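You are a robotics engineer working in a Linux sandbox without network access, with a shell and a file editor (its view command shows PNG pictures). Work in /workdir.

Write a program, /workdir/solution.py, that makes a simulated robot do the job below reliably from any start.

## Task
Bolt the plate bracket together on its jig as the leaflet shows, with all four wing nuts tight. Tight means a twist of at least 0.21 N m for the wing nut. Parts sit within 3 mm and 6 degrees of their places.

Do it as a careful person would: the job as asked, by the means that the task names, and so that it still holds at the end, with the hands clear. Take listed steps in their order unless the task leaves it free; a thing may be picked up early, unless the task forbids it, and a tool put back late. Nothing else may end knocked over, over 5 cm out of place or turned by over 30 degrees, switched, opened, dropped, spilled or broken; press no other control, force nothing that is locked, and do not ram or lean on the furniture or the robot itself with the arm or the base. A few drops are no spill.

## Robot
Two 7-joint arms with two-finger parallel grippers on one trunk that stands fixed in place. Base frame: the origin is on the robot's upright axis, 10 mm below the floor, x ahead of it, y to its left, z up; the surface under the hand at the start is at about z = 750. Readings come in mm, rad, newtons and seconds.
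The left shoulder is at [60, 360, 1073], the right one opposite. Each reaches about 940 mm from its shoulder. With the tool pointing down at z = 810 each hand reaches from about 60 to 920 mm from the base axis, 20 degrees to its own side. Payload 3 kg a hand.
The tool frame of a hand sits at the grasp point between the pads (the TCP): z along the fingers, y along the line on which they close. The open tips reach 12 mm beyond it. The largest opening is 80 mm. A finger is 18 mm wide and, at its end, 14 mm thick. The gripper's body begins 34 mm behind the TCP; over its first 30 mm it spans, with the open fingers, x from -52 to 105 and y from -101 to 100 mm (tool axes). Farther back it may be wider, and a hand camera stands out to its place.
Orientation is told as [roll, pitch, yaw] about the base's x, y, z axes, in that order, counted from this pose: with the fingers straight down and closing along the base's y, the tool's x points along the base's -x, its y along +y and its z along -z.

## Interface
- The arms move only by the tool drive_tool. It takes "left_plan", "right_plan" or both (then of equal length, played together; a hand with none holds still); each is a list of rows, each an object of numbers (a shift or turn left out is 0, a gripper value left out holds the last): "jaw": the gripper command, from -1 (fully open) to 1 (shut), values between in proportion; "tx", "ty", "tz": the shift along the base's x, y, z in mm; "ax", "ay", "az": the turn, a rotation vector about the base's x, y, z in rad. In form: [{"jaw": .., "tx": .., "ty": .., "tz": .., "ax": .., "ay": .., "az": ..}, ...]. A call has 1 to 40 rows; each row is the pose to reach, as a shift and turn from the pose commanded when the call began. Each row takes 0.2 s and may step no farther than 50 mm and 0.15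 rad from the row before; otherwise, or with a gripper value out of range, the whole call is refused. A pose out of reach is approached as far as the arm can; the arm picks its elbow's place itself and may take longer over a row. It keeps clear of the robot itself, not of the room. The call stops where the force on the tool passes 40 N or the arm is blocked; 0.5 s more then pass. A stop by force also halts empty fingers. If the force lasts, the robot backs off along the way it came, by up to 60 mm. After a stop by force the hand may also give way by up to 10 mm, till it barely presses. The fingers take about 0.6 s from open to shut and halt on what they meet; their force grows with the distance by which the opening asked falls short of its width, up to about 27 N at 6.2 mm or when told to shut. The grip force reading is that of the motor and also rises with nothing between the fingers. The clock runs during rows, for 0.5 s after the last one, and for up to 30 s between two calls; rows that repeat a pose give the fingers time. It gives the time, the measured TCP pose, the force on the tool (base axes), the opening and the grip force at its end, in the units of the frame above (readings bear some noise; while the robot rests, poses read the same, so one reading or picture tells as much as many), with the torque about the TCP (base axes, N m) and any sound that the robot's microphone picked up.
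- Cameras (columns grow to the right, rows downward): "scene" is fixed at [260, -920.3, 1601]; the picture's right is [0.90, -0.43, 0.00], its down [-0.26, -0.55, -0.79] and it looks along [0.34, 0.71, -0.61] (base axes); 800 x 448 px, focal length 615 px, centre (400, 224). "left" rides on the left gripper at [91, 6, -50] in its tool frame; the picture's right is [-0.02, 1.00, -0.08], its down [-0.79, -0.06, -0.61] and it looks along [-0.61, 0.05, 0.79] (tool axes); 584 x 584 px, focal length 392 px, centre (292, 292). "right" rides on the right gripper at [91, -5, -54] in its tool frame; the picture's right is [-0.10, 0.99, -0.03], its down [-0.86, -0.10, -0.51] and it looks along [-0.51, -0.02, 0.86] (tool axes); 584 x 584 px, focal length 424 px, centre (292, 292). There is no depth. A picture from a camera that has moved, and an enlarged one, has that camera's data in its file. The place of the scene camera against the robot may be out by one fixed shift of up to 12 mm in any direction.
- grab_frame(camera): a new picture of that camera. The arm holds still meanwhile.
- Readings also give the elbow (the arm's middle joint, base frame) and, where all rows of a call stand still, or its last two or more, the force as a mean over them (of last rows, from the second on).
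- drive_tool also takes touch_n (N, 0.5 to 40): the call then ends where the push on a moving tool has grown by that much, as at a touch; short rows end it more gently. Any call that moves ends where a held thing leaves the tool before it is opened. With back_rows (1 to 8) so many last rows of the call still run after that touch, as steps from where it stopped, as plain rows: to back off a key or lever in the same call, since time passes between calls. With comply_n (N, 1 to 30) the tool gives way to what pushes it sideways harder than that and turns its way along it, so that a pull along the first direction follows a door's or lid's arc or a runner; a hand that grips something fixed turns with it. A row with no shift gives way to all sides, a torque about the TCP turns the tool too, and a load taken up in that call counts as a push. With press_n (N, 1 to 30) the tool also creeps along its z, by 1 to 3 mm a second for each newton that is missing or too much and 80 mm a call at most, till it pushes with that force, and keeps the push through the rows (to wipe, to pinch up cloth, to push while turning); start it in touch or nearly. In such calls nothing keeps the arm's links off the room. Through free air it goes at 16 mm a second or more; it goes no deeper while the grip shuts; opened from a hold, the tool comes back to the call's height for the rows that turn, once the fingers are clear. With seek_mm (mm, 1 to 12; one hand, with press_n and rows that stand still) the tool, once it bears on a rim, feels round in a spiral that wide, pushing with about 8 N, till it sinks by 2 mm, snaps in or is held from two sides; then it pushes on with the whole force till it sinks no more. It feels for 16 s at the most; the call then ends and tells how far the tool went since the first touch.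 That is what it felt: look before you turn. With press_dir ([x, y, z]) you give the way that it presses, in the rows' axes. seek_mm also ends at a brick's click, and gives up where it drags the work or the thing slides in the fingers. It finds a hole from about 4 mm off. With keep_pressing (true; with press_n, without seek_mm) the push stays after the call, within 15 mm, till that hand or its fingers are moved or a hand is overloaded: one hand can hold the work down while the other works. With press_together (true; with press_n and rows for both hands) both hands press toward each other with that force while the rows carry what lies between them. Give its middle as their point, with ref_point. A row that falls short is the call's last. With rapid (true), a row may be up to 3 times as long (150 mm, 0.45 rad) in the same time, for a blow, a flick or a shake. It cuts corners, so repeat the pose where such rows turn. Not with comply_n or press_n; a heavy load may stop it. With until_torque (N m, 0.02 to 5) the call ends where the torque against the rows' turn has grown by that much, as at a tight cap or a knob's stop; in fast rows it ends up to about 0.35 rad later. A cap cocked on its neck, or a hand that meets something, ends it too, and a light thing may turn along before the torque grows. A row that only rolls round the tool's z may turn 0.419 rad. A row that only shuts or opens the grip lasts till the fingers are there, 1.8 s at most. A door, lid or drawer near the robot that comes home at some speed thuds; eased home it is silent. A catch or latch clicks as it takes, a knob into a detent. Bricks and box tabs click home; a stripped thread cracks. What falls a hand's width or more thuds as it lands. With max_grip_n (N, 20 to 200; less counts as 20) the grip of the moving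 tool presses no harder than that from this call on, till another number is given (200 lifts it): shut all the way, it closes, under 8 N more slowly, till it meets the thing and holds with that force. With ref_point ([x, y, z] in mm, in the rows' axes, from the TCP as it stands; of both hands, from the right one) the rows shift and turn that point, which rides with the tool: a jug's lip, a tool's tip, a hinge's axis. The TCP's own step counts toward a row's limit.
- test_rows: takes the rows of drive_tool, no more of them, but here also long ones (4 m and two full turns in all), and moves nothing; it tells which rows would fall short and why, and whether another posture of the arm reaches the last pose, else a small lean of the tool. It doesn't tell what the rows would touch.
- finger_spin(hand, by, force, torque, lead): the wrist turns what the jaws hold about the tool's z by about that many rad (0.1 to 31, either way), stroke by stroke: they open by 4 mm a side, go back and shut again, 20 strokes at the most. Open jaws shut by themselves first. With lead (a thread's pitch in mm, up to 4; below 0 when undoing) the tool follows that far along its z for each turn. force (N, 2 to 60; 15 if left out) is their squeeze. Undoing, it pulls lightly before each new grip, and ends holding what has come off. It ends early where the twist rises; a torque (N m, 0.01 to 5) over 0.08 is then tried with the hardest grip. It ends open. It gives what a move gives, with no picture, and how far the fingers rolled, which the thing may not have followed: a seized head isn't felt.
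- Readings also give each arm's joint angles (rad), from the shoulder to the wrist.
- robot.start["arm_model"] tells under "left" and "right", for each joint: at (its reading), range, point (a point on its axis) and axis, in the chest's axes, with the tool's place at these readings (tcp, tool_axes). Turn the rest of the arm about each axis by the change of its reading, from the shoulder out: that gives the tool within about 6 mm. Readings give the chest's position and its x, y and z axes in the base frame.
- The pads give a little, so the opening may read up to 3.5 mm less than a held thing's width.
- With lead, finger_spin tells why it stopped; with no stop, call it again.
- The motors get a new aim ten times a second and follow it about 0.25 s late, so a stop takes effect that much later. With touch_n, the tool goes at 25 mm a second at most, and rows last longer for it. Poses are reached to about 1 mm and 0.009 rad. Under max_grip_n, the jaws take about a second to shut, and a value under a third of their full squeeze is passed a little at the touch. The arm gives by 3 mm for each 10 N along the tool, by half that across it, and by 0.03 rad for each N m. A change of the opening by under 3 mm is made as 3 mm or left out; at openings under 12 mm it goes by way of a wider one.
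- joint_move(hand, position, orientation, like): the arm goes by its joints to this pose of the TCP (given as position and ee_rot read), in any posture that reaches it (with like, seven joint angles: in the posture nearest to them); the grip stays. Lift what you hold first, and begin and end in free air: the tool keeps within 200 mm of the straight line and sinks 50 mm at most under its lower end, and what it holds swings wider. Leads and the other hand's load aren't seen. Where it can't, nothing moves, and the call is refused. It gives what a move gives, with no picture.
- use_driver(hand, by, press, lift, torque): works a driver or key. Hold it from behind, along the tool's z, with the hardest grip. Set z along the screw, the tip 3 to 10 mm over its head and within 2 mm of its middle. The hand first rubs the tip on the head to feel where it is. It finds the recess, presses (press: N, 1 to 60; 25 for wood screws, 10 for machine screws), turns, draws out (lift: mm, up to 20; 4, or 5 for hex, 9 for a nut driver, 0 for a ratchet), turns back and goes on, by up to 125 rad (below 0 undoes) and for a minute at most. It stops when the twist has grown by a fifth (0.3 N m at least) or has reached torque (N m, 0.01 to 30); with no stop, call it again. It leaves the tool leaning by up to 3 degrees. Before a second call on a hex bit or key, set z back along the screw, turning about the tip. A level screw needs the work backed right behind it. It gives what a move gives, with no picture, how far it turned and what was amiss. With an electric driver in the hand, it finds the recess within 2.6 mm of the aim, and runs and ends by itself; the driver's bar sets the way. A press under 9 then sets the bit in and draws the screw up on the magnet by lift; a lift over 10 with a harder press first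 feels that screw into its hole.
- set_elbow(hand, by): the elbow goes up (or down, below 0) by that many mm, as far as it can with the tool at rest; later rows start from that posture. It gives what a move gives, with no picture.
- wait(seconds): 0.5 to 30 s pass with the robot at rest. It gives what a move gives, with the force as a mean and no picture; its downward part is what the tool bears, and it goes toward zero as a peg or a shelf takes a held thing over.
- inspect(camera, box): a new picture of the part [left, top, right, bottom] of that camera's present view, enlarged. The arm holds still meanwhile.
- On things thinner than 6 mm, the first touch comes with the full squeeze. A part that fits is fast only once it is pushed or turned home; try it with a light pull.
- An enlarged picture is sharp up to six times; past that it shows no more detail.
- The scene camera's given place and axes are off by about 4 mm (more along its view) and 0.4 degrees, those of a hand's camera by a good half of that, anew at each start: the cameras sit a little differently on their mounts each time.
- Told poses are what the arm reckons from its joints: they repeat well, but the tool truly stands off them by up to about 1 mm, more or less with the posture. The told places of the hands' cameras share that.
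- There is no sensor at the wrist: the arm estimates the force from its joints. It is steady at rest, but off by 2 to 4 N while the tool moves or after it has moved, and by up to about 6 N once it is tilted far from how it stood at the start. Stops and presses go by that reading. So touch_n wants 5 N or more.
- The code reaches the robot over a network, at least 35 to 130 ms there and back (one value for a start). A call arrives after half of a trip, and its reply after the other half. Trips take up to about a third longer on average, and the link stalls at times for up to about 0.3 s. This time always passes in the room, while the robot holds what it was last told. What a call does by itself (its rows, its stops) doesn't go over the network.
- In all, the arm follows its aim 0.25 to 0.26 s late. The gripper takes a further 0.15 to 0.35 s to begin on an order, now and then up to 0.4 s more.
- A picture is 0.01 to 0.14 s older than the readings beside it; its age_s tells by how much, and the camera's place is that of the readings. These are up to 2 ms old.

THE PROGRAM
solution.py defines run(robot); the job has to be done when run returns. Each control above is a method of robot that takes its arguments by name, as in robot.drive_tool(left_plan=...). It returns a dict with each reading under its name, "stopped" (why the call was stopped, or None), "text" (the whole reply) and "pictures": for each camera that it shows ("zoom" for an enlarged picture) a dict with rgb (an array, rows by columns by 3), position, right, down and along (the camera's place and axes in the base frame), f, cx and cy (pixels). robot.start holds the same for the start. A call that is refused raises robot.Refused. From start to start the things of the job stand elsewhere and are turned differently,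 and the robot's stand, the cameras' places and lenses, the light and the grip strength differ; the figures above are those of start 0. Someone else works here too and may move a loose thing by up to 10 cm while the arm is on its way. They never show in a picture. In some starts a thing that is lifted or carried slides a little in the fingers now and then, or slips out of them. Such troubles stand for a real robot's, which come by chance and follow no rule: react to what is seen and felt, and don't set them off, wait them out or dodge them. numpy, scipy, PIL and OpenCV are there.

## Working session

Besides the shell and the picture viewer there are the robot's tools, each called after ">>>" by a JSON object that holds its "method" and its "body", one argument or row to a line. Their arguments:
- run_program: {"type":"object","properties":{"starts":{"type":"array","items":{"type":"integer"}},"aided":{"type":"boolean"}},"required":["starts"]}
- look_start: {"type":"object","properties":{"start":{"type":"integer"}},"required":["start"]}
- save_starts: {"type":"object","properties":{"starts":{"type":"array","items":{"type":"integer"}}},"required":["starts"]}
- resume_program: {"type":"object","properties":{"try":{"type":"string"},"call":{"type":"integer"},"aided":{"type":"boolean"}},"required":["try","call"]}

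Start 0 reads:
time_s: 0.0
left_position: [538.6, 165.5, 1049.0]
left_ee_rot: [0.0, -0.001, -0.002]
left_wrist_force: [0.0, 0.0, 0.0]
left_torque: [0.0, 0.0, 0.0]
left_width: 79.9
left_grasp_force: 0.1
left_joint angles: [0.26, -0.07, 0.124, 2.211, 0.01, 0.998, 0.377]
left_elbow: [115.1, 334.8, 1394.2]
right_position: [557.9, -282.6, 1055.1]
right_ee_rot: [0.0, 0.0, -0.002]
right_wrist_force: [0.0, 0.0, 0.0]
right_torque: [0.0, 0.0, 0.0]
right_width: 79.9
right_grasp_force: 0.0
right_joint angles: [0.07, -0.112, 0.082, 2.243, 0.01, 1.011, 0.147]
right_elbow: [106.1, -350.0, 1396.0]
chest position: [-0.1, 0.1, 1073.1]
chest axes: [[1.0, -0.0004, 0.0], [0.0004, 1.0, 0.0], [0.0, 0.0, 1.0]]
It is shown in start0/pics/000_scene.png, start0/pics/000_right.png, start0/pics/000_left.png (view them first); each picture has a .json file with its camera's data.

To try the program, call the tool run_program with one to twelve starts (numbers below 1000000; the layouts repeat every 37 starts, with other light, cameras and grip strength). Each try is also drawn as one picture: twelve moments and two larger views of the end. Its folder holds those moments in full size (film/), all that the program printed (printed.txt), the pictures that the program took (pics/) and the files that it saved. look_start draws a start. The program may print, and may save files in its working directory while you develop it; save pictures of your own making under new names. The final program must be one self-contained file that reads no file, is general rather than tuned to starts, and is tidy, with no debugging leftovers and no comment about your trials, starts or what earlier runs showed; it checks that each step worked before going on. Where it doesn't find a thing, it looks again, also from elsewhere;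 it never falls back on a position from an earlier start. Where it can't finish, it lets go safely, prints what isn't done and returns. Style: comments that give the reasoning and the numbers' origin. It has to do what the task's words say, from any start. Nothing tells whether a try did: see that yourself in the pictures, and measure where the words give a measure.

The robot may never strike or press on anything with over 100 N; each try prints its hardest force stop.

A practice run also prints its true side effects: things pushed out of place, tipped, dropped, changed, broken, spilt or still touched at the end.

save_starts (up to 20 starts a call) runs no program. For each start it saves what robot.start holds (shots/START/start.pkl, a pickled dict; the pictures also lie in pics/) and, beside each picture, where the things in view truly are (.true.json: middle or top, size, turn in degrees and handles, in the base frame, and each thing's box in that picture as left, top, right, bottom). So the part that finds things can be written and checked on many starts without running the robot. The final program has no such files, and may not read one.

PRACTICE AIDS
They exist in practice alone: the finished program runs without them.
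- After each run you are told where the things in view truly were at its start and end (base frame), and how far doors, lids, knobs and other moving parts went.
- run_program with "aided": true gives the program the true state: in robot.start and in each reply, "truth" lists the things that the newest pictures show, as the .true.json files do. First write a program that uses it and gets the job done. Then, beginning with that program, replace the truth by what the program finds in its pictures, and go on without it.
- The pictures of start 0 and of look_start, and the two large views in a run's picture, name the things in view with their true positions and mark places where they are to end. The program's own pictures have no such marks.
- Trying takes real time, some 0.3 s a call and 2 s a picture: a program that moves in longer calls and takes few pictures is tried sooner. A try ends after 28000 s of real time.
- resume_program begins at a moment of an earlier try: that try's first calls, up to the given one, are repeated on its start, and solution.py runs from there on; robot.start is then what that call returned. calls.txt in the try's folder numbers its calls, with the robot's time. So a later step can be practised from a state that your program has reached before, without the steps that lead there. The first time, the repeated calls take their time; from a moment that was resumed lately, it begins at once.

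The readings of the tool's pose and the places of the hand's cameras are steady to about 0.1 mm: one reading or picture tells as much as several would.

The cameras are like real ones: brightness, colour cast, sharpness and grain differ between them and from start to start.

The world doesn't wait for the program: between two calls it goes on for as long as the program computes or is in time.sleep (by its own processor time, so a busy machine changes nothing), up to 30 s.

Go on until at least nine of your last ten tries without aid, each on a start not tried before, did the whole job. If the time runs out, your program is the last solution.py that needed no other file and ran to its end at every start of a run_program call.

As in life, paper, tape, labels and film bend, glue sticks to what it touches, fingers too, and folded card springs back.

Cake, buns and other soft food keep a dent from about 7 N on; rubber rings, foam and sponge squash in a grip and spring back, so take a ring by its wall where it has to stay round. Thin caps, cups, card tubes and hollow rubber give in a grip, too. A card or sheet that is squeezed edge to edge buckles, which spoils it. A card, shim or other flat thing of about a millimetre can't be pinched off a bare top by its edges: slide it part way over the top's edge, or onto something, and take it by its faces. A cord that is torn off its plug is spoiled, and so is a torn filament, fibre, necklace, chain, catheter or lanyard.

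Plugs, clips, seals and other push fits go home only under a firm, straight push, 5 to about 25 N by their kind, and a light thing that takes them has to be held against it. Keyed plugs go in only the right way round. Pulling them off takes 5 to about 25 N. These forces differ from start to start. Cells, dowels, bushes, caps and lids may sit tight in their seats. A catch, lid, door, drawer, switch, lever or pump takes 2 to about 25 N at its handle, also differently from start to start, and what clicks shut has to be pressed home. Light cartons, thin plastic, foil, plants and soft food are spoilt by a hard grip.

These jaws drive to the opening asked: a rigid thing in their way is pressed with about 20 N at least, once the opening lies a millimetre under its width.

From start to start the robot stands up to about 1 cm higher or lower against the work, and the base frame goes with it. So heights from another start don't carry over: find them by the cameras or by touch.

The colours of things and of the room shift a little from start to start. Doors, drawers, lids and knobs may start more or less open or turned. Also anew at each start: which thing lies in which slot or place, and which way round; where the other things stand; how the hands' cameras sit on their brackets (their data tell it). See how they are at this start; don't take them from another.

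```bash
cd /workdir; ls -laR . | head -50; for f in start0/pics/*.json; do echo $f; cat $f; echo; done; nproc; python3 -V
```

```text
.:
total 16
drwxr-xr-x  4 agent agent 4096 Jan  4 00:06 .
drwxr-xr-x 22 root  root  4096 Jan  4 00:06 ..
drwxr-xr-x  2 agent agent 4096 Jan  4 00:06 pics
drwxr-xr-x  3 agent agent 4096 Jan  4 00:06 start0

./pics:
total 8
drwxr-xr-x 2 agent agent 4096 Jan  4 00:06 .
drwxr-xr-x 4 agent agent 4096 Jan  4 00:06 ..

./start0:
total 12
drwxr-xr-x 3 agent agent 4096 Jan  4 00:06 .
drwxr-xr-x 4 agent agent 4096 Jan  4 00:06 ..
drwxr-xr-x 2 agent agent 4096 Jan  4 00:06 pics

./start0/pics:
total 1276
drwxr-xr-x 2 agent agent   4096 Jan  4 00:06 .
drwxr-xr-x 3 agent agent   4096 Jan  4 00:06 ..
-rw-r--r-- 1 agent agent    196 Jan  1  1970 000_left.json
-rw-r--r-- 1 agent agent 462843 Jan  1  1970 000_left.png
-rw-r--r-- 1 agent agent    197 Jan  1  1970 000_right.json
-rw-r--r-- 1 agent agent 373688 Jan  1  1970 000_right.png
-rw-r--r-- 1 agent agent    197 Jan  1  1970 000_scene.json
-rw-r--r-- 1 agent agent 443202 Jan  1  1970 000_scene.png
start0/pics/000_left.json
{"position": [446.2, 170.4, 1097.9], "right": [0.0222, 0.9966, 0.0784], "down": [0.7893, -0.0656, 0.6105], "along": [0.6135, 0.0484, -0.7881], "f": 391.5, "cx": 292.0, "cy": 292.0, "age_s": 0.047}
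start0/pics/000_right.json
{"position": [467.7, -287.1, 1107.6], "right": [0.0987, 0.9947, 0.0293], "down": [0.8559, -0.0999, 0.5074], "along": [0.5076, -0.025, -0.8612], "f": 424.2, "cx": 292.0, "cy": 292.0, "age_s": 0.036}
start0/pics/000_scene.json
{"position": [260.0, -920.3, 1601.0], "right": [0.9029, -0.4298, 0.0], "down": [-0.2625, -0.5516, -0.7917], "along": [0.3403, 0.7149, -0.6109], "f": 615.4, "cx": 400.0, "cy": 224.0, "age_s": 0.067}
2
Python 3.13.15
```

View /workdir/start0/pics/000_scene.png

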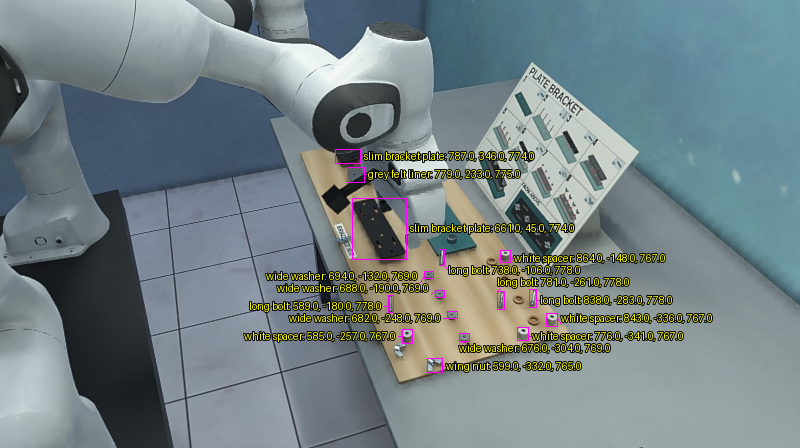

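View /workdir/start0/pics/000_right.png

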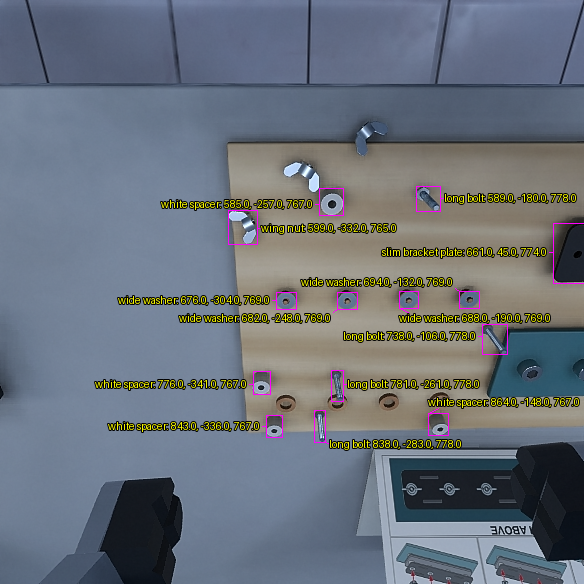

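View /workdir/start0/pics/000_left.png

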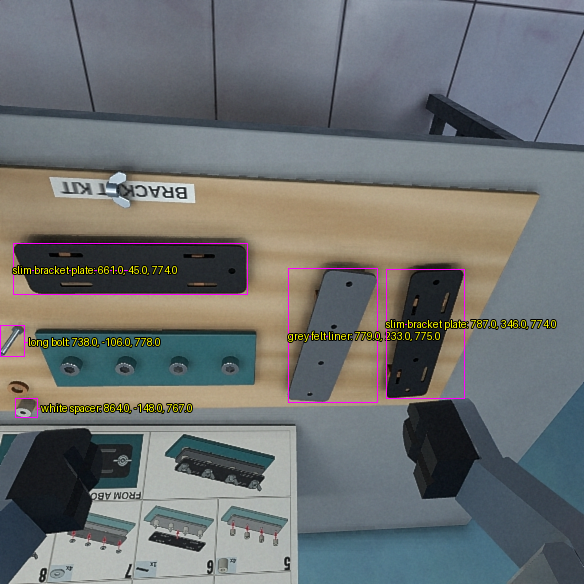

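```bash
cd /workdir; cat > solution.py <<'EOF'
import pickle
def run(robot):
    print({k:v for k,v in robot.start.items() if k not in ('pictures',)})
    r=robot.inspect(camera="scene", box=[460,55,650,265])
    print(r['text'])
    r=robot.inspect(camera="scene", box=[480,80,570,170])
    r=robot.inspect(camera="scene", box=[540,110,640,210])
    r=robot.inspect(camera="scene", box=[460,130,560,230])
    r=robot.inspect(camera="scene", box=[500,165,600,265])
    r=robot.inspect(camera="left", box=[0,400,300,584])
    r=robot.inspect(camera="left", box=[20,300,140,420])
    r=robot.inspect(camera="right", box=[220,110,400,260])
    r=robot.inspect(camera="right", box=[240,340,360,460])
    r=robot.inspect(camera="right", box=[440,280,560,400])
    print({k:v for k,v in r.items() if k not in ('pictures',)})
    print({k:v for k,v in r['pictures']['zoom'].items() if k!='rgb'}, r['pictures']['zoom']['rgb'].shape)
EOF
```

```text
(no output)
```

>>> {"method": "run_program", "body": {
  "starts": [0],
  "aided": true
}}

```text
start 0: the program ran to its end; ended at 1 s after 10 calls; force stops 0; side effects: none; picture: runs/001_start0/film.png
truly, at the start (base frame, mm): slim bracket plate middle [661.0, 45.0, 774.0], turned 86.0 degrees; grey felt liner middle [779.0, 233.0, 775.0], turned 168.0 degrees; slim bracket plate middle [787.0, 346.0, 774.0], turned 180.0 degrees; long bolt middle [781.0, -261.0, 778.0], turned 5.0 degrees; white spacer middle [776.0, -341.0, 767.0], turned 27.0 degrees; wide washer middle [694.0, -132.0, 769.0], turned -75.0 degrees; long bolt middle [838.0, -283.0, 778.0], turned -4.0 degrees; white spacer middle [585.0, -257.0, 767.0], turned -120.0 degrees; wide washer middle [688.0, -190.0, 769.0], turned 97.0 degrees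; long bolt middle [589.0, -180.0, 778.0], turned 27.0 degrees; white spacer middle [864.0, -148.0, 767.0], turned 98.0 degrees; wide washer middle [682.0, -248.0, 769.0], turned 72.0 degrees; long bolt middle [738.0, -106.0, 778.0], turned -83.0 degrees; white spacer middle [843.0, -336.0, 767.0], turned -103.0 degrees; wide washer middle [676.0, -304.0, 769.0], turned -98.0 degrees; wing nut middle [599.0, -332.0, 765.0], turned 22.0 degrees
truly, at the end (base frame, mm): slim bracket plate middle [661.0, 45.0, 774.0], turned 86.0 degrees; grey felt liner middle [779.0, 233.0, 775.0], turned 168.0 degrees; slim bracket plate middle [787.0, 346.0, 774.0], turned 180.0 degrees; long bolt middle [781.0, -261.0, 778.0], turned 5.0 degrees; white spacer middle [776.0, -341.0, 767.0], turned 27.0 degrees; wide washer middle [694.0, -132.0, 769.0], turned -75.0 degrees; long bolt middle [838.0, -283.0, 778.0], turned -4.0 degrees; white spacer middle [585.0, -257.0, 767.0], turned -120.0 degrees; wide washer middle [688.0, -190.0, 769.0], turned 97.0 degrees; long bolt middle [589.0, -180.0, 778.0], turned 27.0 degrees; white spacer middle [864.0, -148.0, 767.0], turned 98.0 degrees; wide washer middle [682.0, -248.0, 769.0], turned 72.0 degrees; long bolt middle [738.0, -106.0, 778.0], turned -83.0 degrees; white spacer middle [843.0, -336.0, 767.0], turned -103.0 degrees; wide washer middle [676.0, -304.0, 769.0], turned -98.0 degrees; wing nut middle [599.0, -332.0, 765.0], turned 22.0 degrees
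bracket plate', 'centre': [661.0, 45.0, 774.0], 'size': [208.0, 56.0, 3.0], 'yaw': 86.0, 'tilt': 0, 'foot_top_z': [773.0, 776.0]}, {'name': 'grey felt liner', 'centre': [779.0, 233.0, 775.0], 'size': [208.0, 56.0, 5.0], 'yaw': 168.0, 'tilt': 0, 'foot_top_z': [773.0, 778.0]}, {'name': 'slim bracket plate', 'centre': [787.0, 346.0, 774.0], 'size': [208.0, 56.0, 3.0], 'yaw': 180.0, 'tilt': 0, 'foot_top_z': [773.0, 776.0]}, {'name': 'long bolt', 'centre': [781.0, -261.0, 778.0], 'size': [10.0, 12.0, 39.0], 'yaw': 5.0, 'tilt': 0, 'foot_top_z': [759.0, 798.0]}, {'name': 'white spacer', 'centre': [776.0, -341.0, 767.0], 'size': [18.0, 18.0, 16.0], 'yaw': 27.0, 'tilt': 0, 'foot_top_z': [759.0, 775.0]}, {'name': 'wide washer', 'centre': [694.0, -132.0, 769.0], 'size': [18.0, 18.0, 2.0], 'yaw': -75.0, 'tilt': 0, 'foot_top_z': [769.0, 770.0]}, {'name': 'long bolt', 'centre': [838.0, -283.0, 778.0], 'size': [10.0, 12.0, 39.0], 'yaw': -4.0, 'tilt': 0, 'foot_top_z': [759.0, 798.0]}, {'name': 'white spacer', 'centre': [585.0, -257.0, 767.0], 'size': [18.0, 18.0, 16.0], 'yaw': -120.0, 'tilt': 0, 'foot_top_z': [759.0, 775.0]}, {'name': 'wide washer', 'centre': [688.0, -190.0, 769.0], 'size': [18.0, 18.0, 2.0], 'yaw': 97.0, 'tilt': 0, 'foot_top_z': [769.0, 770.0]}, {'name': 'long bolt', 'centre': [589.0, -180.0, 778.0], 'size': [10.0, 12.0, 39.0], 'yaw': 27.0, 'tilt': 0, 'foot_top_z': [759.0, 798.0]}, {'name': 'white spacer', 'centre': [864.0, -148.0, 767.0], 'size': [18.0, 18.0, 16.0], 'yaw': 98.0, 'tilt': 0, 'foot_top_z': [759.0, 775.0]}, {'name': 'wide washer', 'centre': [682.0, -248.0, 769.0], 'size': [18.0, 18.0, 2.0], 'yaw': 72.0, 'tilt': 0, 'foot_top_z': [769.0, 770.0]}, {'name': 'long bolt', 'centre': [738.0, -106.0, 778.0], 'size': [10.0, 12.0, 39.0], 'yaw': -83.0, 'tilt': 0, 'foot_top_z':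 [759.0, 798.0]}, {'name': 'white spacer', 'centre': [843.0, -336.0, 767.0], 'size': [18.0, 18.0, 16.0], 'yaw': -103.0, 'tilt': 0, 'foot_top_z': [759.0, 775.0]}, {'name': 'wide washer', 'centre': [676.0, -304.0, 769.0], 'size': [18.0, 18.0, 2.0], 'yaw': -98.0, 'tilt': 0, 'foot_top_z': [769.0, 770.0]}, {'name': 'wing nut', 'centre': [599.0, -332.0, 765.0], 'size': [32.0, 13.0, 17.0], 'yaw': 22.0, 'tilt': 90, 'foot_top_z': [759.0, 772.0]}]}
{'position': array([ 467.8, -287. , 1107.6]), 'right': array([0.0982, 0.9948, 0.0294]), 'down': array([ 0.856 , -0.0995,  0.5075]), 'along': array([ 0.5076, -0.0247, -0.8612]), 'f': 2064.6, 'cx': -720.3, 'cy': 58.4, 'age_s': 0.029} (584, 584, 3)
```

>>> {"method": "save_starts", "body": {
  "starts": [0,1,2,3,4,5,6,7,8,9,10,11,12,13,14,15,16,17,18,19]
}}

```text
shots/0: start.pkl, pics/000_scene.true.json, pics/000_right.true.json, pics/000_left.true.json
shots/1: start.pkl, pics/000_scene.true.json, pics/000_right.true.json, pics/000_left.true.json
shots/2: start.pkl, pics/000_scene.true.json, pics/000_right.true.json, pics/000_left.true.json
shots/3: start.pkl, pics/000_scene.true.json, pics/000_right.true.json, pics/000_left.true.json
shots/4: start.pkl, pics/000_scene.true.json, pics/000_right.true.json, pics/000_left.true.json
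shots/5: start.pkl, pics/000_scene.true.json, pics/000_right.true.json, pics/000_left.true.json
shots/6: start.pkl, pics/000_scene.true.json, pics/000_right.true.json, pics/000_left.true.json
shots/7: start.pkl, pics/000_scene.true.json, pics/000_right.true.json, pics/000_left.true.json
shots/8: start.pkl, pics/000_scene.true.json, pics/000_right.true.json, pics/000_left.true.json
shots/9: start.pkl, pics/000_scene.true.json, pics/000_right.true.json, pics/000_left.true.json
shots/10: start.pkl, pics/000_scene.true.json, pics/000_right.true.json, pics/000_left.true.json
shots/11: start.pkl, pics/000_scene.true.json, pics/000_right.true.json, pics/000_left.true.json
shots/12: start.pkl, pics/000_scene.true.json, pics/000_right.true.json, pics/000_left.true.json
shots/13: start.pkl, pics/000_scene.true.json, pics/000_right.true.json, pics/000_left.true.json
shots/14: start.pkl, pics/000_scene.true.json, pics/000_right.true.json, pics/000_left.true.json
shots/15: start.pkl, pics/000_scene.true.json, pics/000_right.true.json, pics/000_left.true.json
shots/16: start.pkl, pics/000_scene.true.json, pics/000_right.true.json, pics/000_left.true.json
shots/17: start.pkl, pics/000_scene.true.json, pics/000_right.true.json, pics/000_left.true.json
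shots/18: start.pkl, pics/000_scene.true.json, pics/000_right.true.json, pics/000_left.true.json
shots/19: start.pkl, pics/000_scene.true.json, pics/000_right.true.json, pics/000_left.true.json
```

```bash
cd /workdir; ls -R runs/001_start0 | head -80; head -c 5000 runs/001_start0/printed.txt; echo; cat runs/001_start0/calls.txt; cat shots/0/pics/000_right.true.json | head -c 1500
```

```text
runs/001_start0:
calls.txt
film
film.png
pics
printed.txt
solution.py

runs/001_start0/film:
00_0s.png
01_0s.png
02_0s.png
03_0s.png
04_0s.png
05_0s.png
06_1s.png
07_1s.png
08_1s.png
09_1s.png
10_1s.png
11_1s.png

runs/001_start0/pics:
000_left.json
000_left.png
000_right.json
000_right.png
000_scene.json
000_scene.png
001_zoom.json
001_zoom.png
002_zoom.json
002_zoom.png
003_zoom.json
003_zoom.png
004_zoom.json
004_zoom.png
005_zoom.json
005_zoom.png
006_zoom.json
006_zoom.png
007_zoom.json
007_zoom.png
008_zoom.json
008_zoom.png
009_zoom.json
009_zoom.png
010_zoom.json
010_zoom.png
{'stopped': None, 'text': 'time_s: 0.0\nleft_position: [538.6, 165.5, 1049.0]\nleft_ee_rot: [0.0, -0.001, -0.002]\nleft_wrist_force: [0.0, 0.0, 0.0]\nleft_torque: [0.0, 0.0, 0.0]\nleft_width: 79.9\nleft_grasp_force: 0.1\nleft_joint angles: [0.26, -0.07, 0.124, 2.211, 0.01, 0.998, 0.377]\nleft_elbow: [115.1, 334.8, 1394.2]\nright_position: [557.9, -282.6, 1055.1]\nright_ee_rot: [0.0, 0.0, -0.002]\nright_wrist_force: [0.0, 0.0, 0.0]\nright_torque: [0.0, 0.0, 0.0]\nright_width: 79.9\nright_grasp_force: 0.0\nright_joint angles: [0.07, -0.112, 0.082, 2.243, 0.01, 1.011, 0.147]\nright_elbow: [106.1, -350.0, 1396.0]\nchest position: [-0.1, 0.1, 1073.1]\nchest axes: [[1.0, -0.0004, 0.0], [0.0004, 1.0, 0.0], [0.0, 0.0, 1.0]]', 'time_s': 0.0, 'left_position': [538.6, 165.5, 1049.0], 'left_ee_rot': [0.0, -0.001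, -0.002], 'left_wrist_force': [0.0, 0.0, 0.0], 'left_torque': [0.0, 0.0, 0.0], 'left_width': 79.9, 'left_grasp_force': 0.1, 'left_joint angles': [0.26, -0.07, 0.124, 2.211, 0.01, 0.998, 0.377], 'left_elbow': [115.1, 334.8, 1394.2], 'right_position': [557.9, -282.6, 1055.1], 'right_ee_rot': [0.0, 0.0, -0.002], 'right_wrist_force': [0.0, 0.0, 0.0], 'right_torque': [0.0, 0.0, 0.0], 'right_width': 79.9, 'right_grasp_force': 0.0, 'right_joint angles': [0.07, -0.112, 0.082, 2.243, 0.01, 1.011, 0.147], 'right_elbow': [106.1, -350.0, 1396.0], 'chest position': [-0.1, 0.1, 1073.1], 'chest axes': [[1.0, -0.0004, 0.0], [0.0004, 1.0, 0.0], [0.0, 0.0, 1.0]], 'truth': [{'name': 'slim bracket plate', 'centre': [661.0, 45.0, 774.0], 'size': [208.0, 56.0, 3.0], 'yaw': 86.0, 'tilt': 0, 'foot_top_z': [773.0, 776.0]}, {'name': 'grey felt liner', 'centre': [779.0, 233.0, 775.0], 'size': [208.0, 56.0, 5.0], 'yaw': 168.0, 'tilt': 0, 'foot_top_z': [773.0, 778.0]}, {'name': 'slim bracket plate', 'centre': [787.0, 346.0, 774.0], 'size': [208.0, 56.0, 3.0], 'yaw': 180.0, 'tilt': 0, 'foot_top_z': [773.0, 776.0]}, {'name': 'long bolt', 'centre': [781.0, -261.0, 778.0], 'size': [10.0, 12.0, 39.0], 'yaw': 5.0, 'tilt': 0, 'foot_top_z': [759.0, 798.0]}, {'name': 'white spacer', 'centre': [776.0, -341.0, 767.0], 'size': [18.0, 18.0, 16.0], 'yaw': 27.0, 'tilt': 0, 'foot_top_z': [759.0, 775.0]}, {'name': 'wide washer', 'centre': [694.0, -132.0, 769.0], 'size': [18.0, 18.0, 2.0], 'yaw': -75.0, 'tilt': 0, 'foot_top_z': [769.0, 770.0]}, {'name': 'long bolt', 'centre': [838.0, -283.0, 778.0], 'size': [10.0, 12.0, 39.0], 'yaw': -4.0, 'tilt': 0, 'foot_top_z': [759.0, 798.0]}, {'name': 'white spacer', 'centre': [585.0, -257.0, 767.0], 'size': [18.0, 18.0, 16.0], 'yaw': -120.0, 'tilt': 0, 'foot_top_z': [759.0, 775.0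]}, {'name': 'wide washer', 'centre': [688.0, -190.0, 769.0], 'size': [18.0, 18.0, 2.0], 'yaw': 97.0, 'tilt': 0, 'foot_top_z': [769.0, 770.0]}, {'name': 'long bolt', 'centre': [589.0, -180.0, 778.0], 'size': [10.0, 12.0, 39.0], 'yaw': 27.0, 'tilt': 0, 'foot_top_z': [759.0, 798.0]}, {'name': 'white spacer', 'centre': [864.0, -148.0, 767.0], 'size': [18.0, 18.0, 16.0], 'yaw': 98.0, 'tilt': 0, 'foot_top_z': [759.0, 775.0]}, {'name': 'wide washer', 'centre': [682.0, -248.0, 769.0], 'size': [18.0, 18.0, 2.0], 'yaw': 72.0, 'tilt': 0, 'foot_top_z': [769.0, 770.0]}, {'name': 'long bolt', 'centre': [738.0, -106.0, 778.0], 'size': [10.0, 12.0, 39.0], 'yaw': -83.0, 'tilt': 0, 'foot_top_z': [759.0, 798.0]}, {'name': 'white spacer', 'centre': [843.0, -336.0, 767.0], 'size': [18.0, 18.0, 16.0], 'yaw': -103.0, 'tilt': 0, 'foot_top_z': [759.0, 775.0]}, {'name': 'wide washer', 'centre': [676.0, -304.0, 769.0], 'size': [18.0, 18.0, 2.0], 'yaw': -98.0, 'tilt': 0, 'foot_top_z': [769.0, 770.0]}, {'name': 'wing nut', 'centre': [599.0, -332.0, 765.0], 'size': [32.0, 13.0, 17.0], 'yaw': 22.0, 'tilt': 90, 'foot_top_z': [759.0, 772.0]}], 'arm_model': {'left': {'at': [0.25936, -0.06981, 0.12444, 2.21063, 0.00995, 0.99903, 0.37699], 'range': [[-2.86234, 2.86234], [-1.72788, 1.72788], [-2.86234, 2.86234], [0.10472, 3.03687], [-2.86234, 2.86234], [-0.57596, 3.12414], [-3.64774, 2.07694]], 'point': [[60.0, 360.0, 0.0], [60.0, 360.0, 0.0], [38.7, 365.6, 315.2], [115.0, 334.8, 320.9], [456.5, 198.4, 183.0], [456.5, 198.4, 183.0], [538.4, 165.9, 76.1]], 'axis': [[0.0, 0.0, -1.0], [0.2564, 0.9666, 0.0], [0.0674, -0.0179, -0.9976], [0.374, 0.9274, 0.0086], [-0.7823, 0.3105, 0.5401], [0.369, 0.9294, 0.0003], [-0.0012, 0.0002, 1.0]], 'slides': [False, False, False, False, False, False, False], 'tcp': [538.5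, 165.9, -23.9], 'tool_axes': [[-1.0, 0.001, -0.0012], [0.001, 1.0, -0.0002], [0.0012, -0.0002, -1.0]]}, 'right': {'at': [0.07016, -0.11222, 0.08255, 2.24275, 0.01117, 1.01037, 0.14696], 'range': [[-2.86234, 2.86234], [-1.72788, 1.72788], [-2.86234, 2.86234], [0.10472, 3.03687], [-2.86234, 2.86234], [-0.57596, 3.12414], [-3.64774, 2.07694]], 'point': [[60.0, -360.0, 0.0], [60.0, -360.0, 0.0], [24.7, -362.5, 314.0], [105.7, -350.0, 323.2], [470.8, -295.3, 189.2], [470.8, -295.3, 189.2], [557.9, -282.4, 82.2]], 'axis': [[0.0, 0.0, 1.0], [-0.07, 0.9975, 0.0], [-0.1118, -0.0079, 0.9
1 0.1 s inspect
2 0.1 s inspect
3 0.3 s inspect
4 0.3 s inspect
5 0.4 s inspect
6 0.5 s inspect
7 0.6 s inspect
8 0.7 s inspect
9 0.8 s inspect
10 0.9 s inspect
{"time_s": 0.0, "things": [{"name": "slim bracket plate", "centre": [661.0, 45.0, 774.0], "size": [208.0, 56.0, 3.0], "yaw": 86.0, "tilt": 0, "foot_top_z": [773.0, 776.0], "box": [553, 223, 584, 283]}, {"name": "grey felt liner", "centre": [779.0, 233.0, 775.0], "size": [208.0, 56.0, 5.0], "yaw": 168.0, "tilt": 0, "foot_top_z": [773.0, 778.0]}, {"name": "slim bracket plate", "centre": [787.0, 346.0, 774.0], "size": [208.0, 56.0, 3.0], "yaw": 180.0, "tilt": 0, "foot_top_z": [773.0, 776.0]}, {"name": "long bolt", "centre": [781.0, -261.0, 778.0], "size": [10.0, 12.0, 39.0], "yaw": 5.0, "tilt": 0, "foot_top_z": [759.0, 798.0], "box": [331, 370, 343, 401]}, {"name": "white spacer", "centre": [776.0, -341.0, 767.0], "size": [18.0, 18.0, 16.0], "yaw": 27.0, "tilt": 0, "foot_top_z": [759.0, 775.0], "box": [253, 371, 270, 394]}, {"name": "wide washer", "centre": [694.0, -132.0, 769.0], "size": [18.0, 18.0, 2.0], "yaw": -75.0, "tilt": 0, "foot_top_z": [769.0, 770.0], "box": [459, 291, 479, 308]}, {"name": "long bolt", "centre": [838.0, -283.0, 778.0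], "size": [10.0, 12.0, 39.0], "yaw": -4.0, "tilt": 0, "foot_top_z": [759.0, 798.0], "box": [314, 410, 325, 442]}, {"name": "white spacer", "centre": [585.0, -257.0, 767.0], "size": [18.0, 18.0, 16.0], "yaw": -120.0, "tilt": 0, "foot_top_z": [759.0, 775.0], "box": [319, 188, 343, 215]}, {"name": "wide washer", "centre": [688.0, -190.0, 769.0], "size": [18.0, 18.0, 2.0], "yaw": 97.0, "tilt": 0, "foot_top_z": [769.0, 770.0], "box": [399, 291,
```

View /workdir/runs/001_start0/film.png

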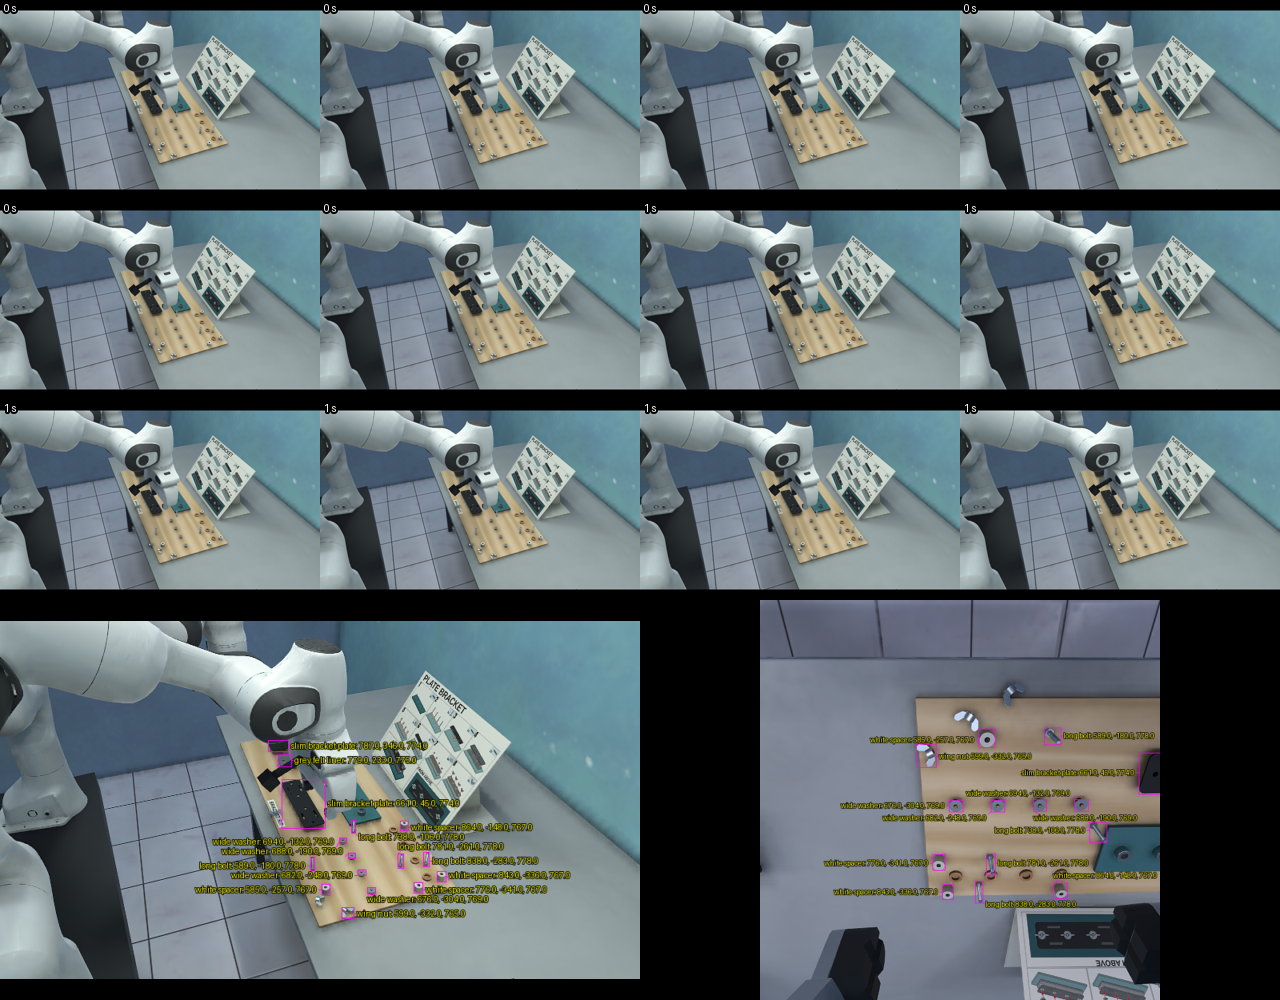

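View /workdir/runs/001_start0/pics/001_zoom.png

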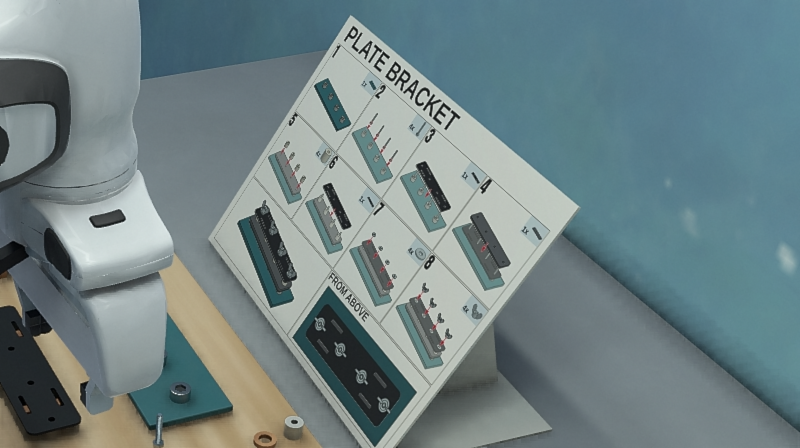

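```bash
cd /workdir; mkdir -p tmp; cat > mont.py <<'EOF'
import sys
from PIL import Image
def mont(files,out,cols=2,size=None):
    ims=[Image.open(f).convert('RGB') if isinstance(f,str) else Image.fromarray(f) for f in files]
    if size: ims=[i.resize((int(i.width*size/max(i.size)),int(i.height*size/max(i.size))),Image.LANCZOS) for i in ims]
    w=max(i.width for i in ims);h=max(i.height for i in ims)
    rows=(len(ims)+cols-1)//cols
    M=Image.new('RGB',(w*cols,h*rows))
    for k,i in enumerate(ims): M.paste(i,((k%cols)*w,(k//cols)*h))
    M.save(out)
if __name__=='__main__':
    mont(sys.argv[4:],sys.argv[1],int(sys.argv[2]),int(sys.argv[3]))
EOF
python3 mont.py tmp/a.png 2 0 runs/001_start0/pics/00[2-5]_zoom.png; python3 mont.py tmp/b.png 2 0 runs/001_start0/pics/00[7-9]_zoom.png runs/001_start0/pics/010_zoom.png
```

```text
(no output)
```

View /workdir/tmp/a.png

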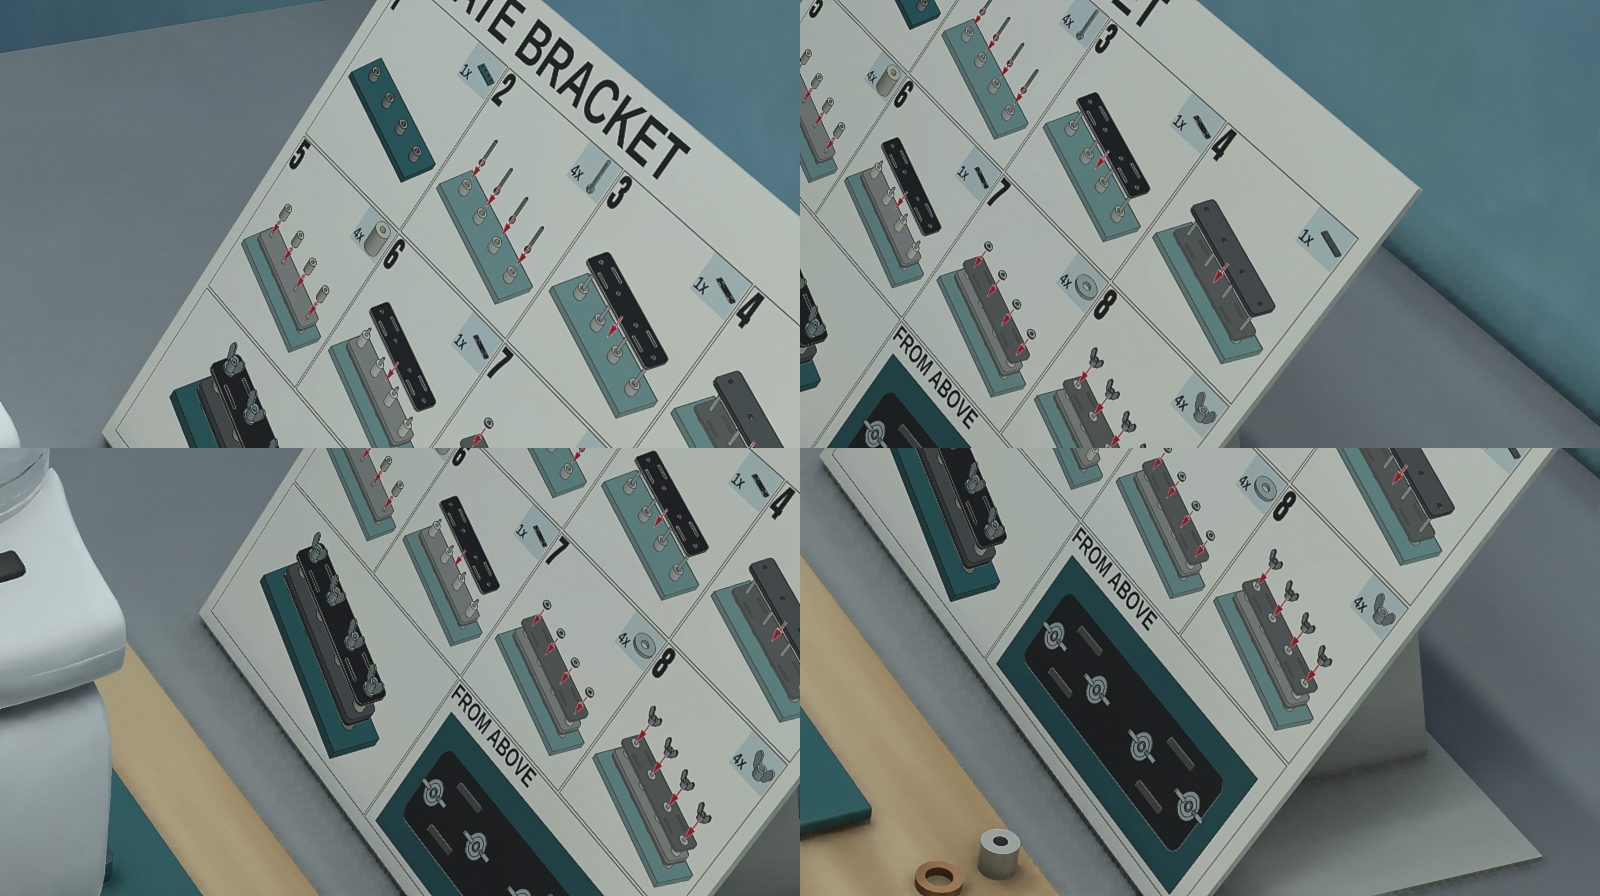

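View /workdir/tmp/b.png

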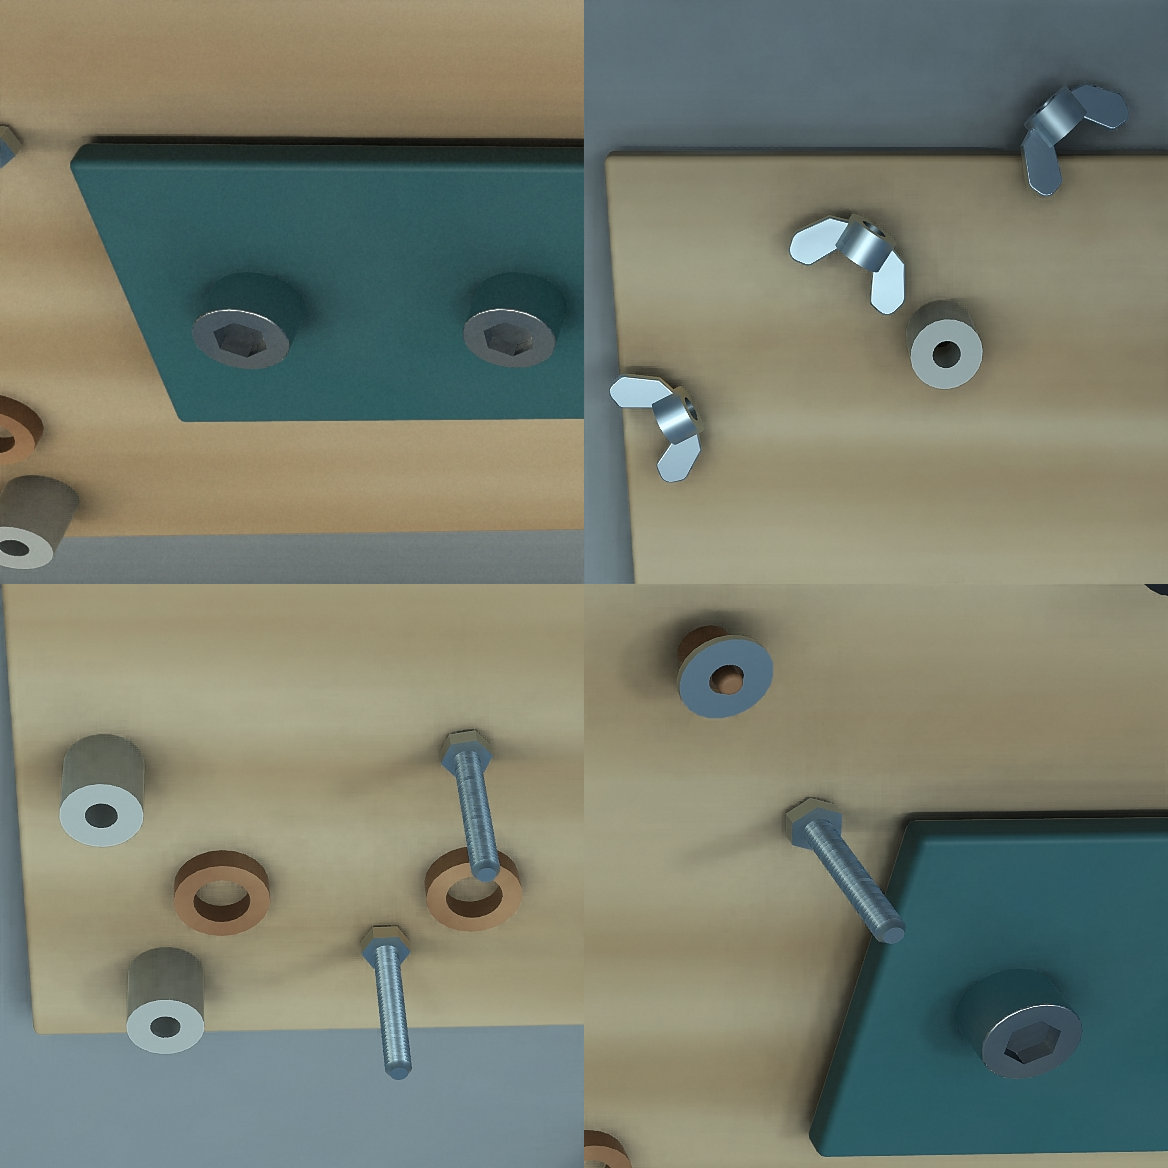

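```bash
cd /workdir; cat > ortho.py <<'EOF'
import pickle,numpy as np,cv2,json,sys
def proj(c,P):
    d=P-np.array(c['position']);z=d@np.array(c['along'])
    return np.stack([c['cx']+c['f']*(d@np.array(c['right']))/z,c['cy']+c['f']*(d@np.array(c['down']))/z],-1)
def ortho(c,x0,x1,y0,y1,z,s=1.0):
    xs=np.arange(x1,x0,-1/s);ys=np.arange(y1,y0,-1/s)
    X,Y=np.meshgrid(xs,ys,indexing='ij')
    uv=proj(c,np.stack([X,Y,np.full_like(X,z)],-1)).astype(np.float32)-0.5
    return cv2.remap(c['rgb'],uv[...,0],uv[...,1],cv2.INTER_CUBIC)
EOF
python3 - <<'EOF'
import pickle,json,numpy as np
from mont import mont
ims=[]
for s in range(20):
    d=pickle.load(open(f'shots/{s}/start.pkl','rb'))
    t=json.load(open(f'shots/{s}/pics/000_right.true.json'))['things']
    print(s,d['left_position'],d['right_position'])
    for n in ['plate','liner','bolt','spacer','washer','nut']:
        print('    ',n,[(tuple(int(v) for v in x['centre']),int(x['yaw']),x['tilt']) for x in t if n in x['name']], set((x['name'],tuple(x['size'])) for x in t if n in x['name']) if s<3 else '')
    print('   other',[x for x in t if not any(n in x['name'] for n in ['plate','liner','bolt','spacer','washer','nut'])])
    if s>7: break
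for s in range(20):
    d=pickle.load(open(f'shots/{s}/start.pkl','rb'))
    ims.append(d['pictures']['scene']['rgb'][30:430,200:700])
mont(ims[:12],'tmp/a.png',4)
EOF
```

```text
0 [538.6, 165.5, 1049.0] [557.9, -282.6, 1055.1]
     plate [((661, 45, 774), 86, 0), ((787, 346, 774), 180, 0)] {('slim bracket plate', (208.0, 56.0, 3.0))}
     liner [((779, 233, 775), 168, 0)] {('grey felt liner', (208.0, 56.0, 5.0))}
     bolt [((781, -261, 778), 5, 0), ((838, -283, 778), -4, 0), ((589, -180, 778), 27, 0), ((738, -106, 778), -83, 0)] {('long bolt', (10.0, 12.0, 39.0))}
     spacer [((776, -341, 767), 27, 0), ((585, -257, 767), -120, 0), ((864, -148, 767), 98, 0), ((843, -336, 767), -103, 0)] {('white spacer', (18.0, 18.0, 16.0))}
     washer [((694, -132, 769), -75, 0), ((688, -190, 769), 97, 0), ((682, -248, 769), 72, 0), ((676, -304, 769), -98, 0)] {('wide washer', (18.0, 18.0, 2.0))}
     nut [((599, -332, 765), 22, 90)] {('wing nut', (32.0, 13.0, 17.0))}
   other []
1 [532.6, 270.1, 1063.2] [523.8, -111.7, 1003.4]
     plate [((587, 198, 759), -92, 0), ((693, 501, 759), 173, 0)] {('slim bracket plate', (208.0, 56.0, 3.0))}
     liner [((689, 399, 760), 161, 0)] {('grey felt liner', (208.0, 56.0, 5.0))}
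     bolt [((824, -182, 754), -91, 0), ((600, -16, 763), -114, 0), ((510, -123, 763), -156, 0), ((632, -177, 763), -11, 0)] {('long bolt', (10.0, 12.0, 39.0))}
     spacer [((530, 236, 752), -180, 0), ((565, -34, 752), 57, 0), ((553, -105, 752), -73, 0), ((526, -33, 752), 159, 0)] {('white spacer', (18.0, 18.0, 16.0))}
     washer [((632, 26, 755), 78, 0), ((630, -31, 755), -107, 0), ((628, -89, 755), -111, 0), ((627, -147, 755), 69, 0)] {('wide washer', (18.0, 18.0, 2.0))}
     nut [((510, 64, 750), -5, 90)] {('wing nut', (32.0, 13.0, 17.0))}
   other []
2 [567.9, 364.0, 1066.3] [506.1, -179.7, 1031.6]
     plate [((630, 230, 755), 95, 0), ((696, 554, 755), 4, 0)] {('slim bracket plate', (208.0, 56.0, 3.0))}
     liner [((710, 442, 756), 166, 0)] {('grey felt liner', (208.0, 56.0, 5.0))}
     bolt [((590, 175, 759), -56, 0), ((853, 356, 759), -22, 0), ((596, -99, 759), 161, 0), ((850, 160, 759), -136, 0)] {('long bolt', (10.0, 12.0, 39.0))}
     spacer [((829, -152, 739), -168, 90), ((640, -80, 748), 35, 0), ((641, -157, 748), 166, 0)] {('white spacer', (18.0, 18.0, 16.0))}
     washer [((701, 68, 751), -88, 0), ((707, 10, 751), -70, 0), ((714, -47, 751), 112, 0), ((720, -105, 751), 110, 0)] {('wide washer', (18.0, 18.0, 2.0))}
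     nut [((770, 20, 746), -120, 90), ((719, -166, 737), 123, 89)] {('wing nut', (32.0, 13.0, 17.0))}
   other []
3 [472.0, 245.6, 1053.1] [642.1, -189.7, 1063.3]
     plate [((576, 227, 768), 86, 0), ((694, 535, 768), 180, 0)] 
     liner [((680, 421, 769), 163, 0)] 
     bolt [((682, 21, 772), -166, 0), ((460, -48, 763), -123, 0), ((671, 60, 772), -172, 0), ((811, 157, 772), -69, 0)] 
     spacer [((620, -153, 760), 156, 0), ((780, 119, 760), 177, 0), ((629, 243, 760), -98, 0), ((546, 4, 760), -55, 0)] 
     washer [((614, 54, 763), -105, 0), ((611, -4, 763), 90, 0), ((606, -61, 763), -96, 0), ((603, -119, 763), -101, 0)] 
     nut [((709, 2, 759), 109, 90)] 
   other []
4 [403.6, 406.6, 1016.5] [662.3, -3.3, 1032.3]
     plate [((602, 305, 755), 97, 0), ((660, 620, 755), -1, 0)] 
     liner [((672, 513, 756), -6, 0)] 
     bolt [((618, 444, 759), 38, 0), ((728, 142, 759), 109, 0), ((790, 64, 759), 166, 0), ((863, 215, 750), -46, 0)] 
     spacer [((543, 385, 747), -150, 0), ((570, -83, 747), -39, 0), ((841, 142, 747), 80, 0), ((677, -89, 738), -28, 0)] 
     washer [((672, 142, 750), -103, 0), ((680, 85, 750), 96, 0), ((687, 27, 750), 105, 0), ((694, -31, 750), -107, 0)] 
     nut [((801, 5, 746), 80, 90)] 
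   other []
5 [467.3, 240.2, 1056.4] [535.8, -153.2, 1036.3]
     plate [((570, 254, 758), 88, 0), ((674, 557, 758), -1, 0)] 
     liner [((668, 454, 759), 172, 0)] 
     bolt [((632, 258, 762), 102, 0), ((632, 234, 762), -107, 0), ((794, -151, 753), -14, 0), ((634, 114, 762), 141, 0)] 
     spacer [((475, -91, 750), 141, 0), ((769, -34, 750), 137, 0), ((471, -54, 750), 32, 0), ((482, -30, 750), -167, 0)] 
     washer [((613, 82, 753), -64, 0), ((612, 25, 753), 106, 0), ((609, -33, 753), -110, 0), ((606, -91, 753), 74, 0)] 
     nut [((490, 218, 749), -116, 90)] 
   other []
6 [528.3, 202.9, 1018.8] [503.5, -127.9, 1076.1]
     plate [((548, 213, 758), 88, 0), ((658, 524, 758), 12, 0)] 
     liner [((652, 407, 759), 6, 0)] 
     bolt [((784, 216, 762), 76, 0), ((761, 134, 762), 9, 0), ((638, -18, 762), -59, 0), ((688, 1, 762), -91, 0)] 
     spacer [((533, -69, 750), 18, 0), ((721, -176, 750), 132, 0), ((455, -43, 750), -86, 0), ((670, -98, 750), 49, 0)] 
     washer [((592, 42, 753), -107, 0), ((590, -16, 753), 97, 0), ((587, -74, 753), -97, 0), ((585, -132, 753), 84, 0)] 
     nut [((478, 212, 749), -115, 90)] 
   other []
7 [479.1, 189.9, 1078.2] [583.3, -281.0, 1024.8]
     plate [((662, 197, 755), 93, 0), ((762, 509, 755), -20, 0)] 
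     liner [((755, 397, 756), 157, 0)] 
     bolt [((809, -124, 759), 91, 0), ((670, -22, 759), -54, 0), ((806, -14, 759), 127, 0), ((732, -199, 750), -148, 0)] 
     spacer [((636, 22, 747), -73, 0), ((889, -108, 747), 101, 0), ((685, -171, 747), 26, 0), ((874, -166, 747), 121, 0)] 
     washer [((717, 28, 750), -77, 0), ((717, -30, 750), 98, 0), ((718, -88, 750), 103, 0), ((718, -146, 750), 104, 0)] 
     nut [((623, -97, 746), -164, 90)] 
   other []
8 [529.1, 177.5, 1035.2] [536.0, -370.0, 1080.3]
     plate [((520, 70, 770), -96, 0), ((647, 366, 770), 12, 0)] 
     liner [((640, 263, 771), 5, 0)] 
     bolt [((748, -147, 765), -170, 0), ((622, -250, 774), 86, 0), ((550, -310, 774), 52, 0), ((544, -333, 765), -116, 0)] 
     spacer [((439, 63, 762), -133, 0), ((398, -275, 762), 162, 0), ((379, -188, 754), -105, 90), ((470, -83, 762), 77, 0)] 
     washer [((552, -105, 765), 98, 0), ((546, -162, 765), -112, 0), ((540, -221, 765), -107, 0), ((534, -277, 765), -87, 0)] 
     nut [((404, -116, 753), 33, 81)] 
   other []
```

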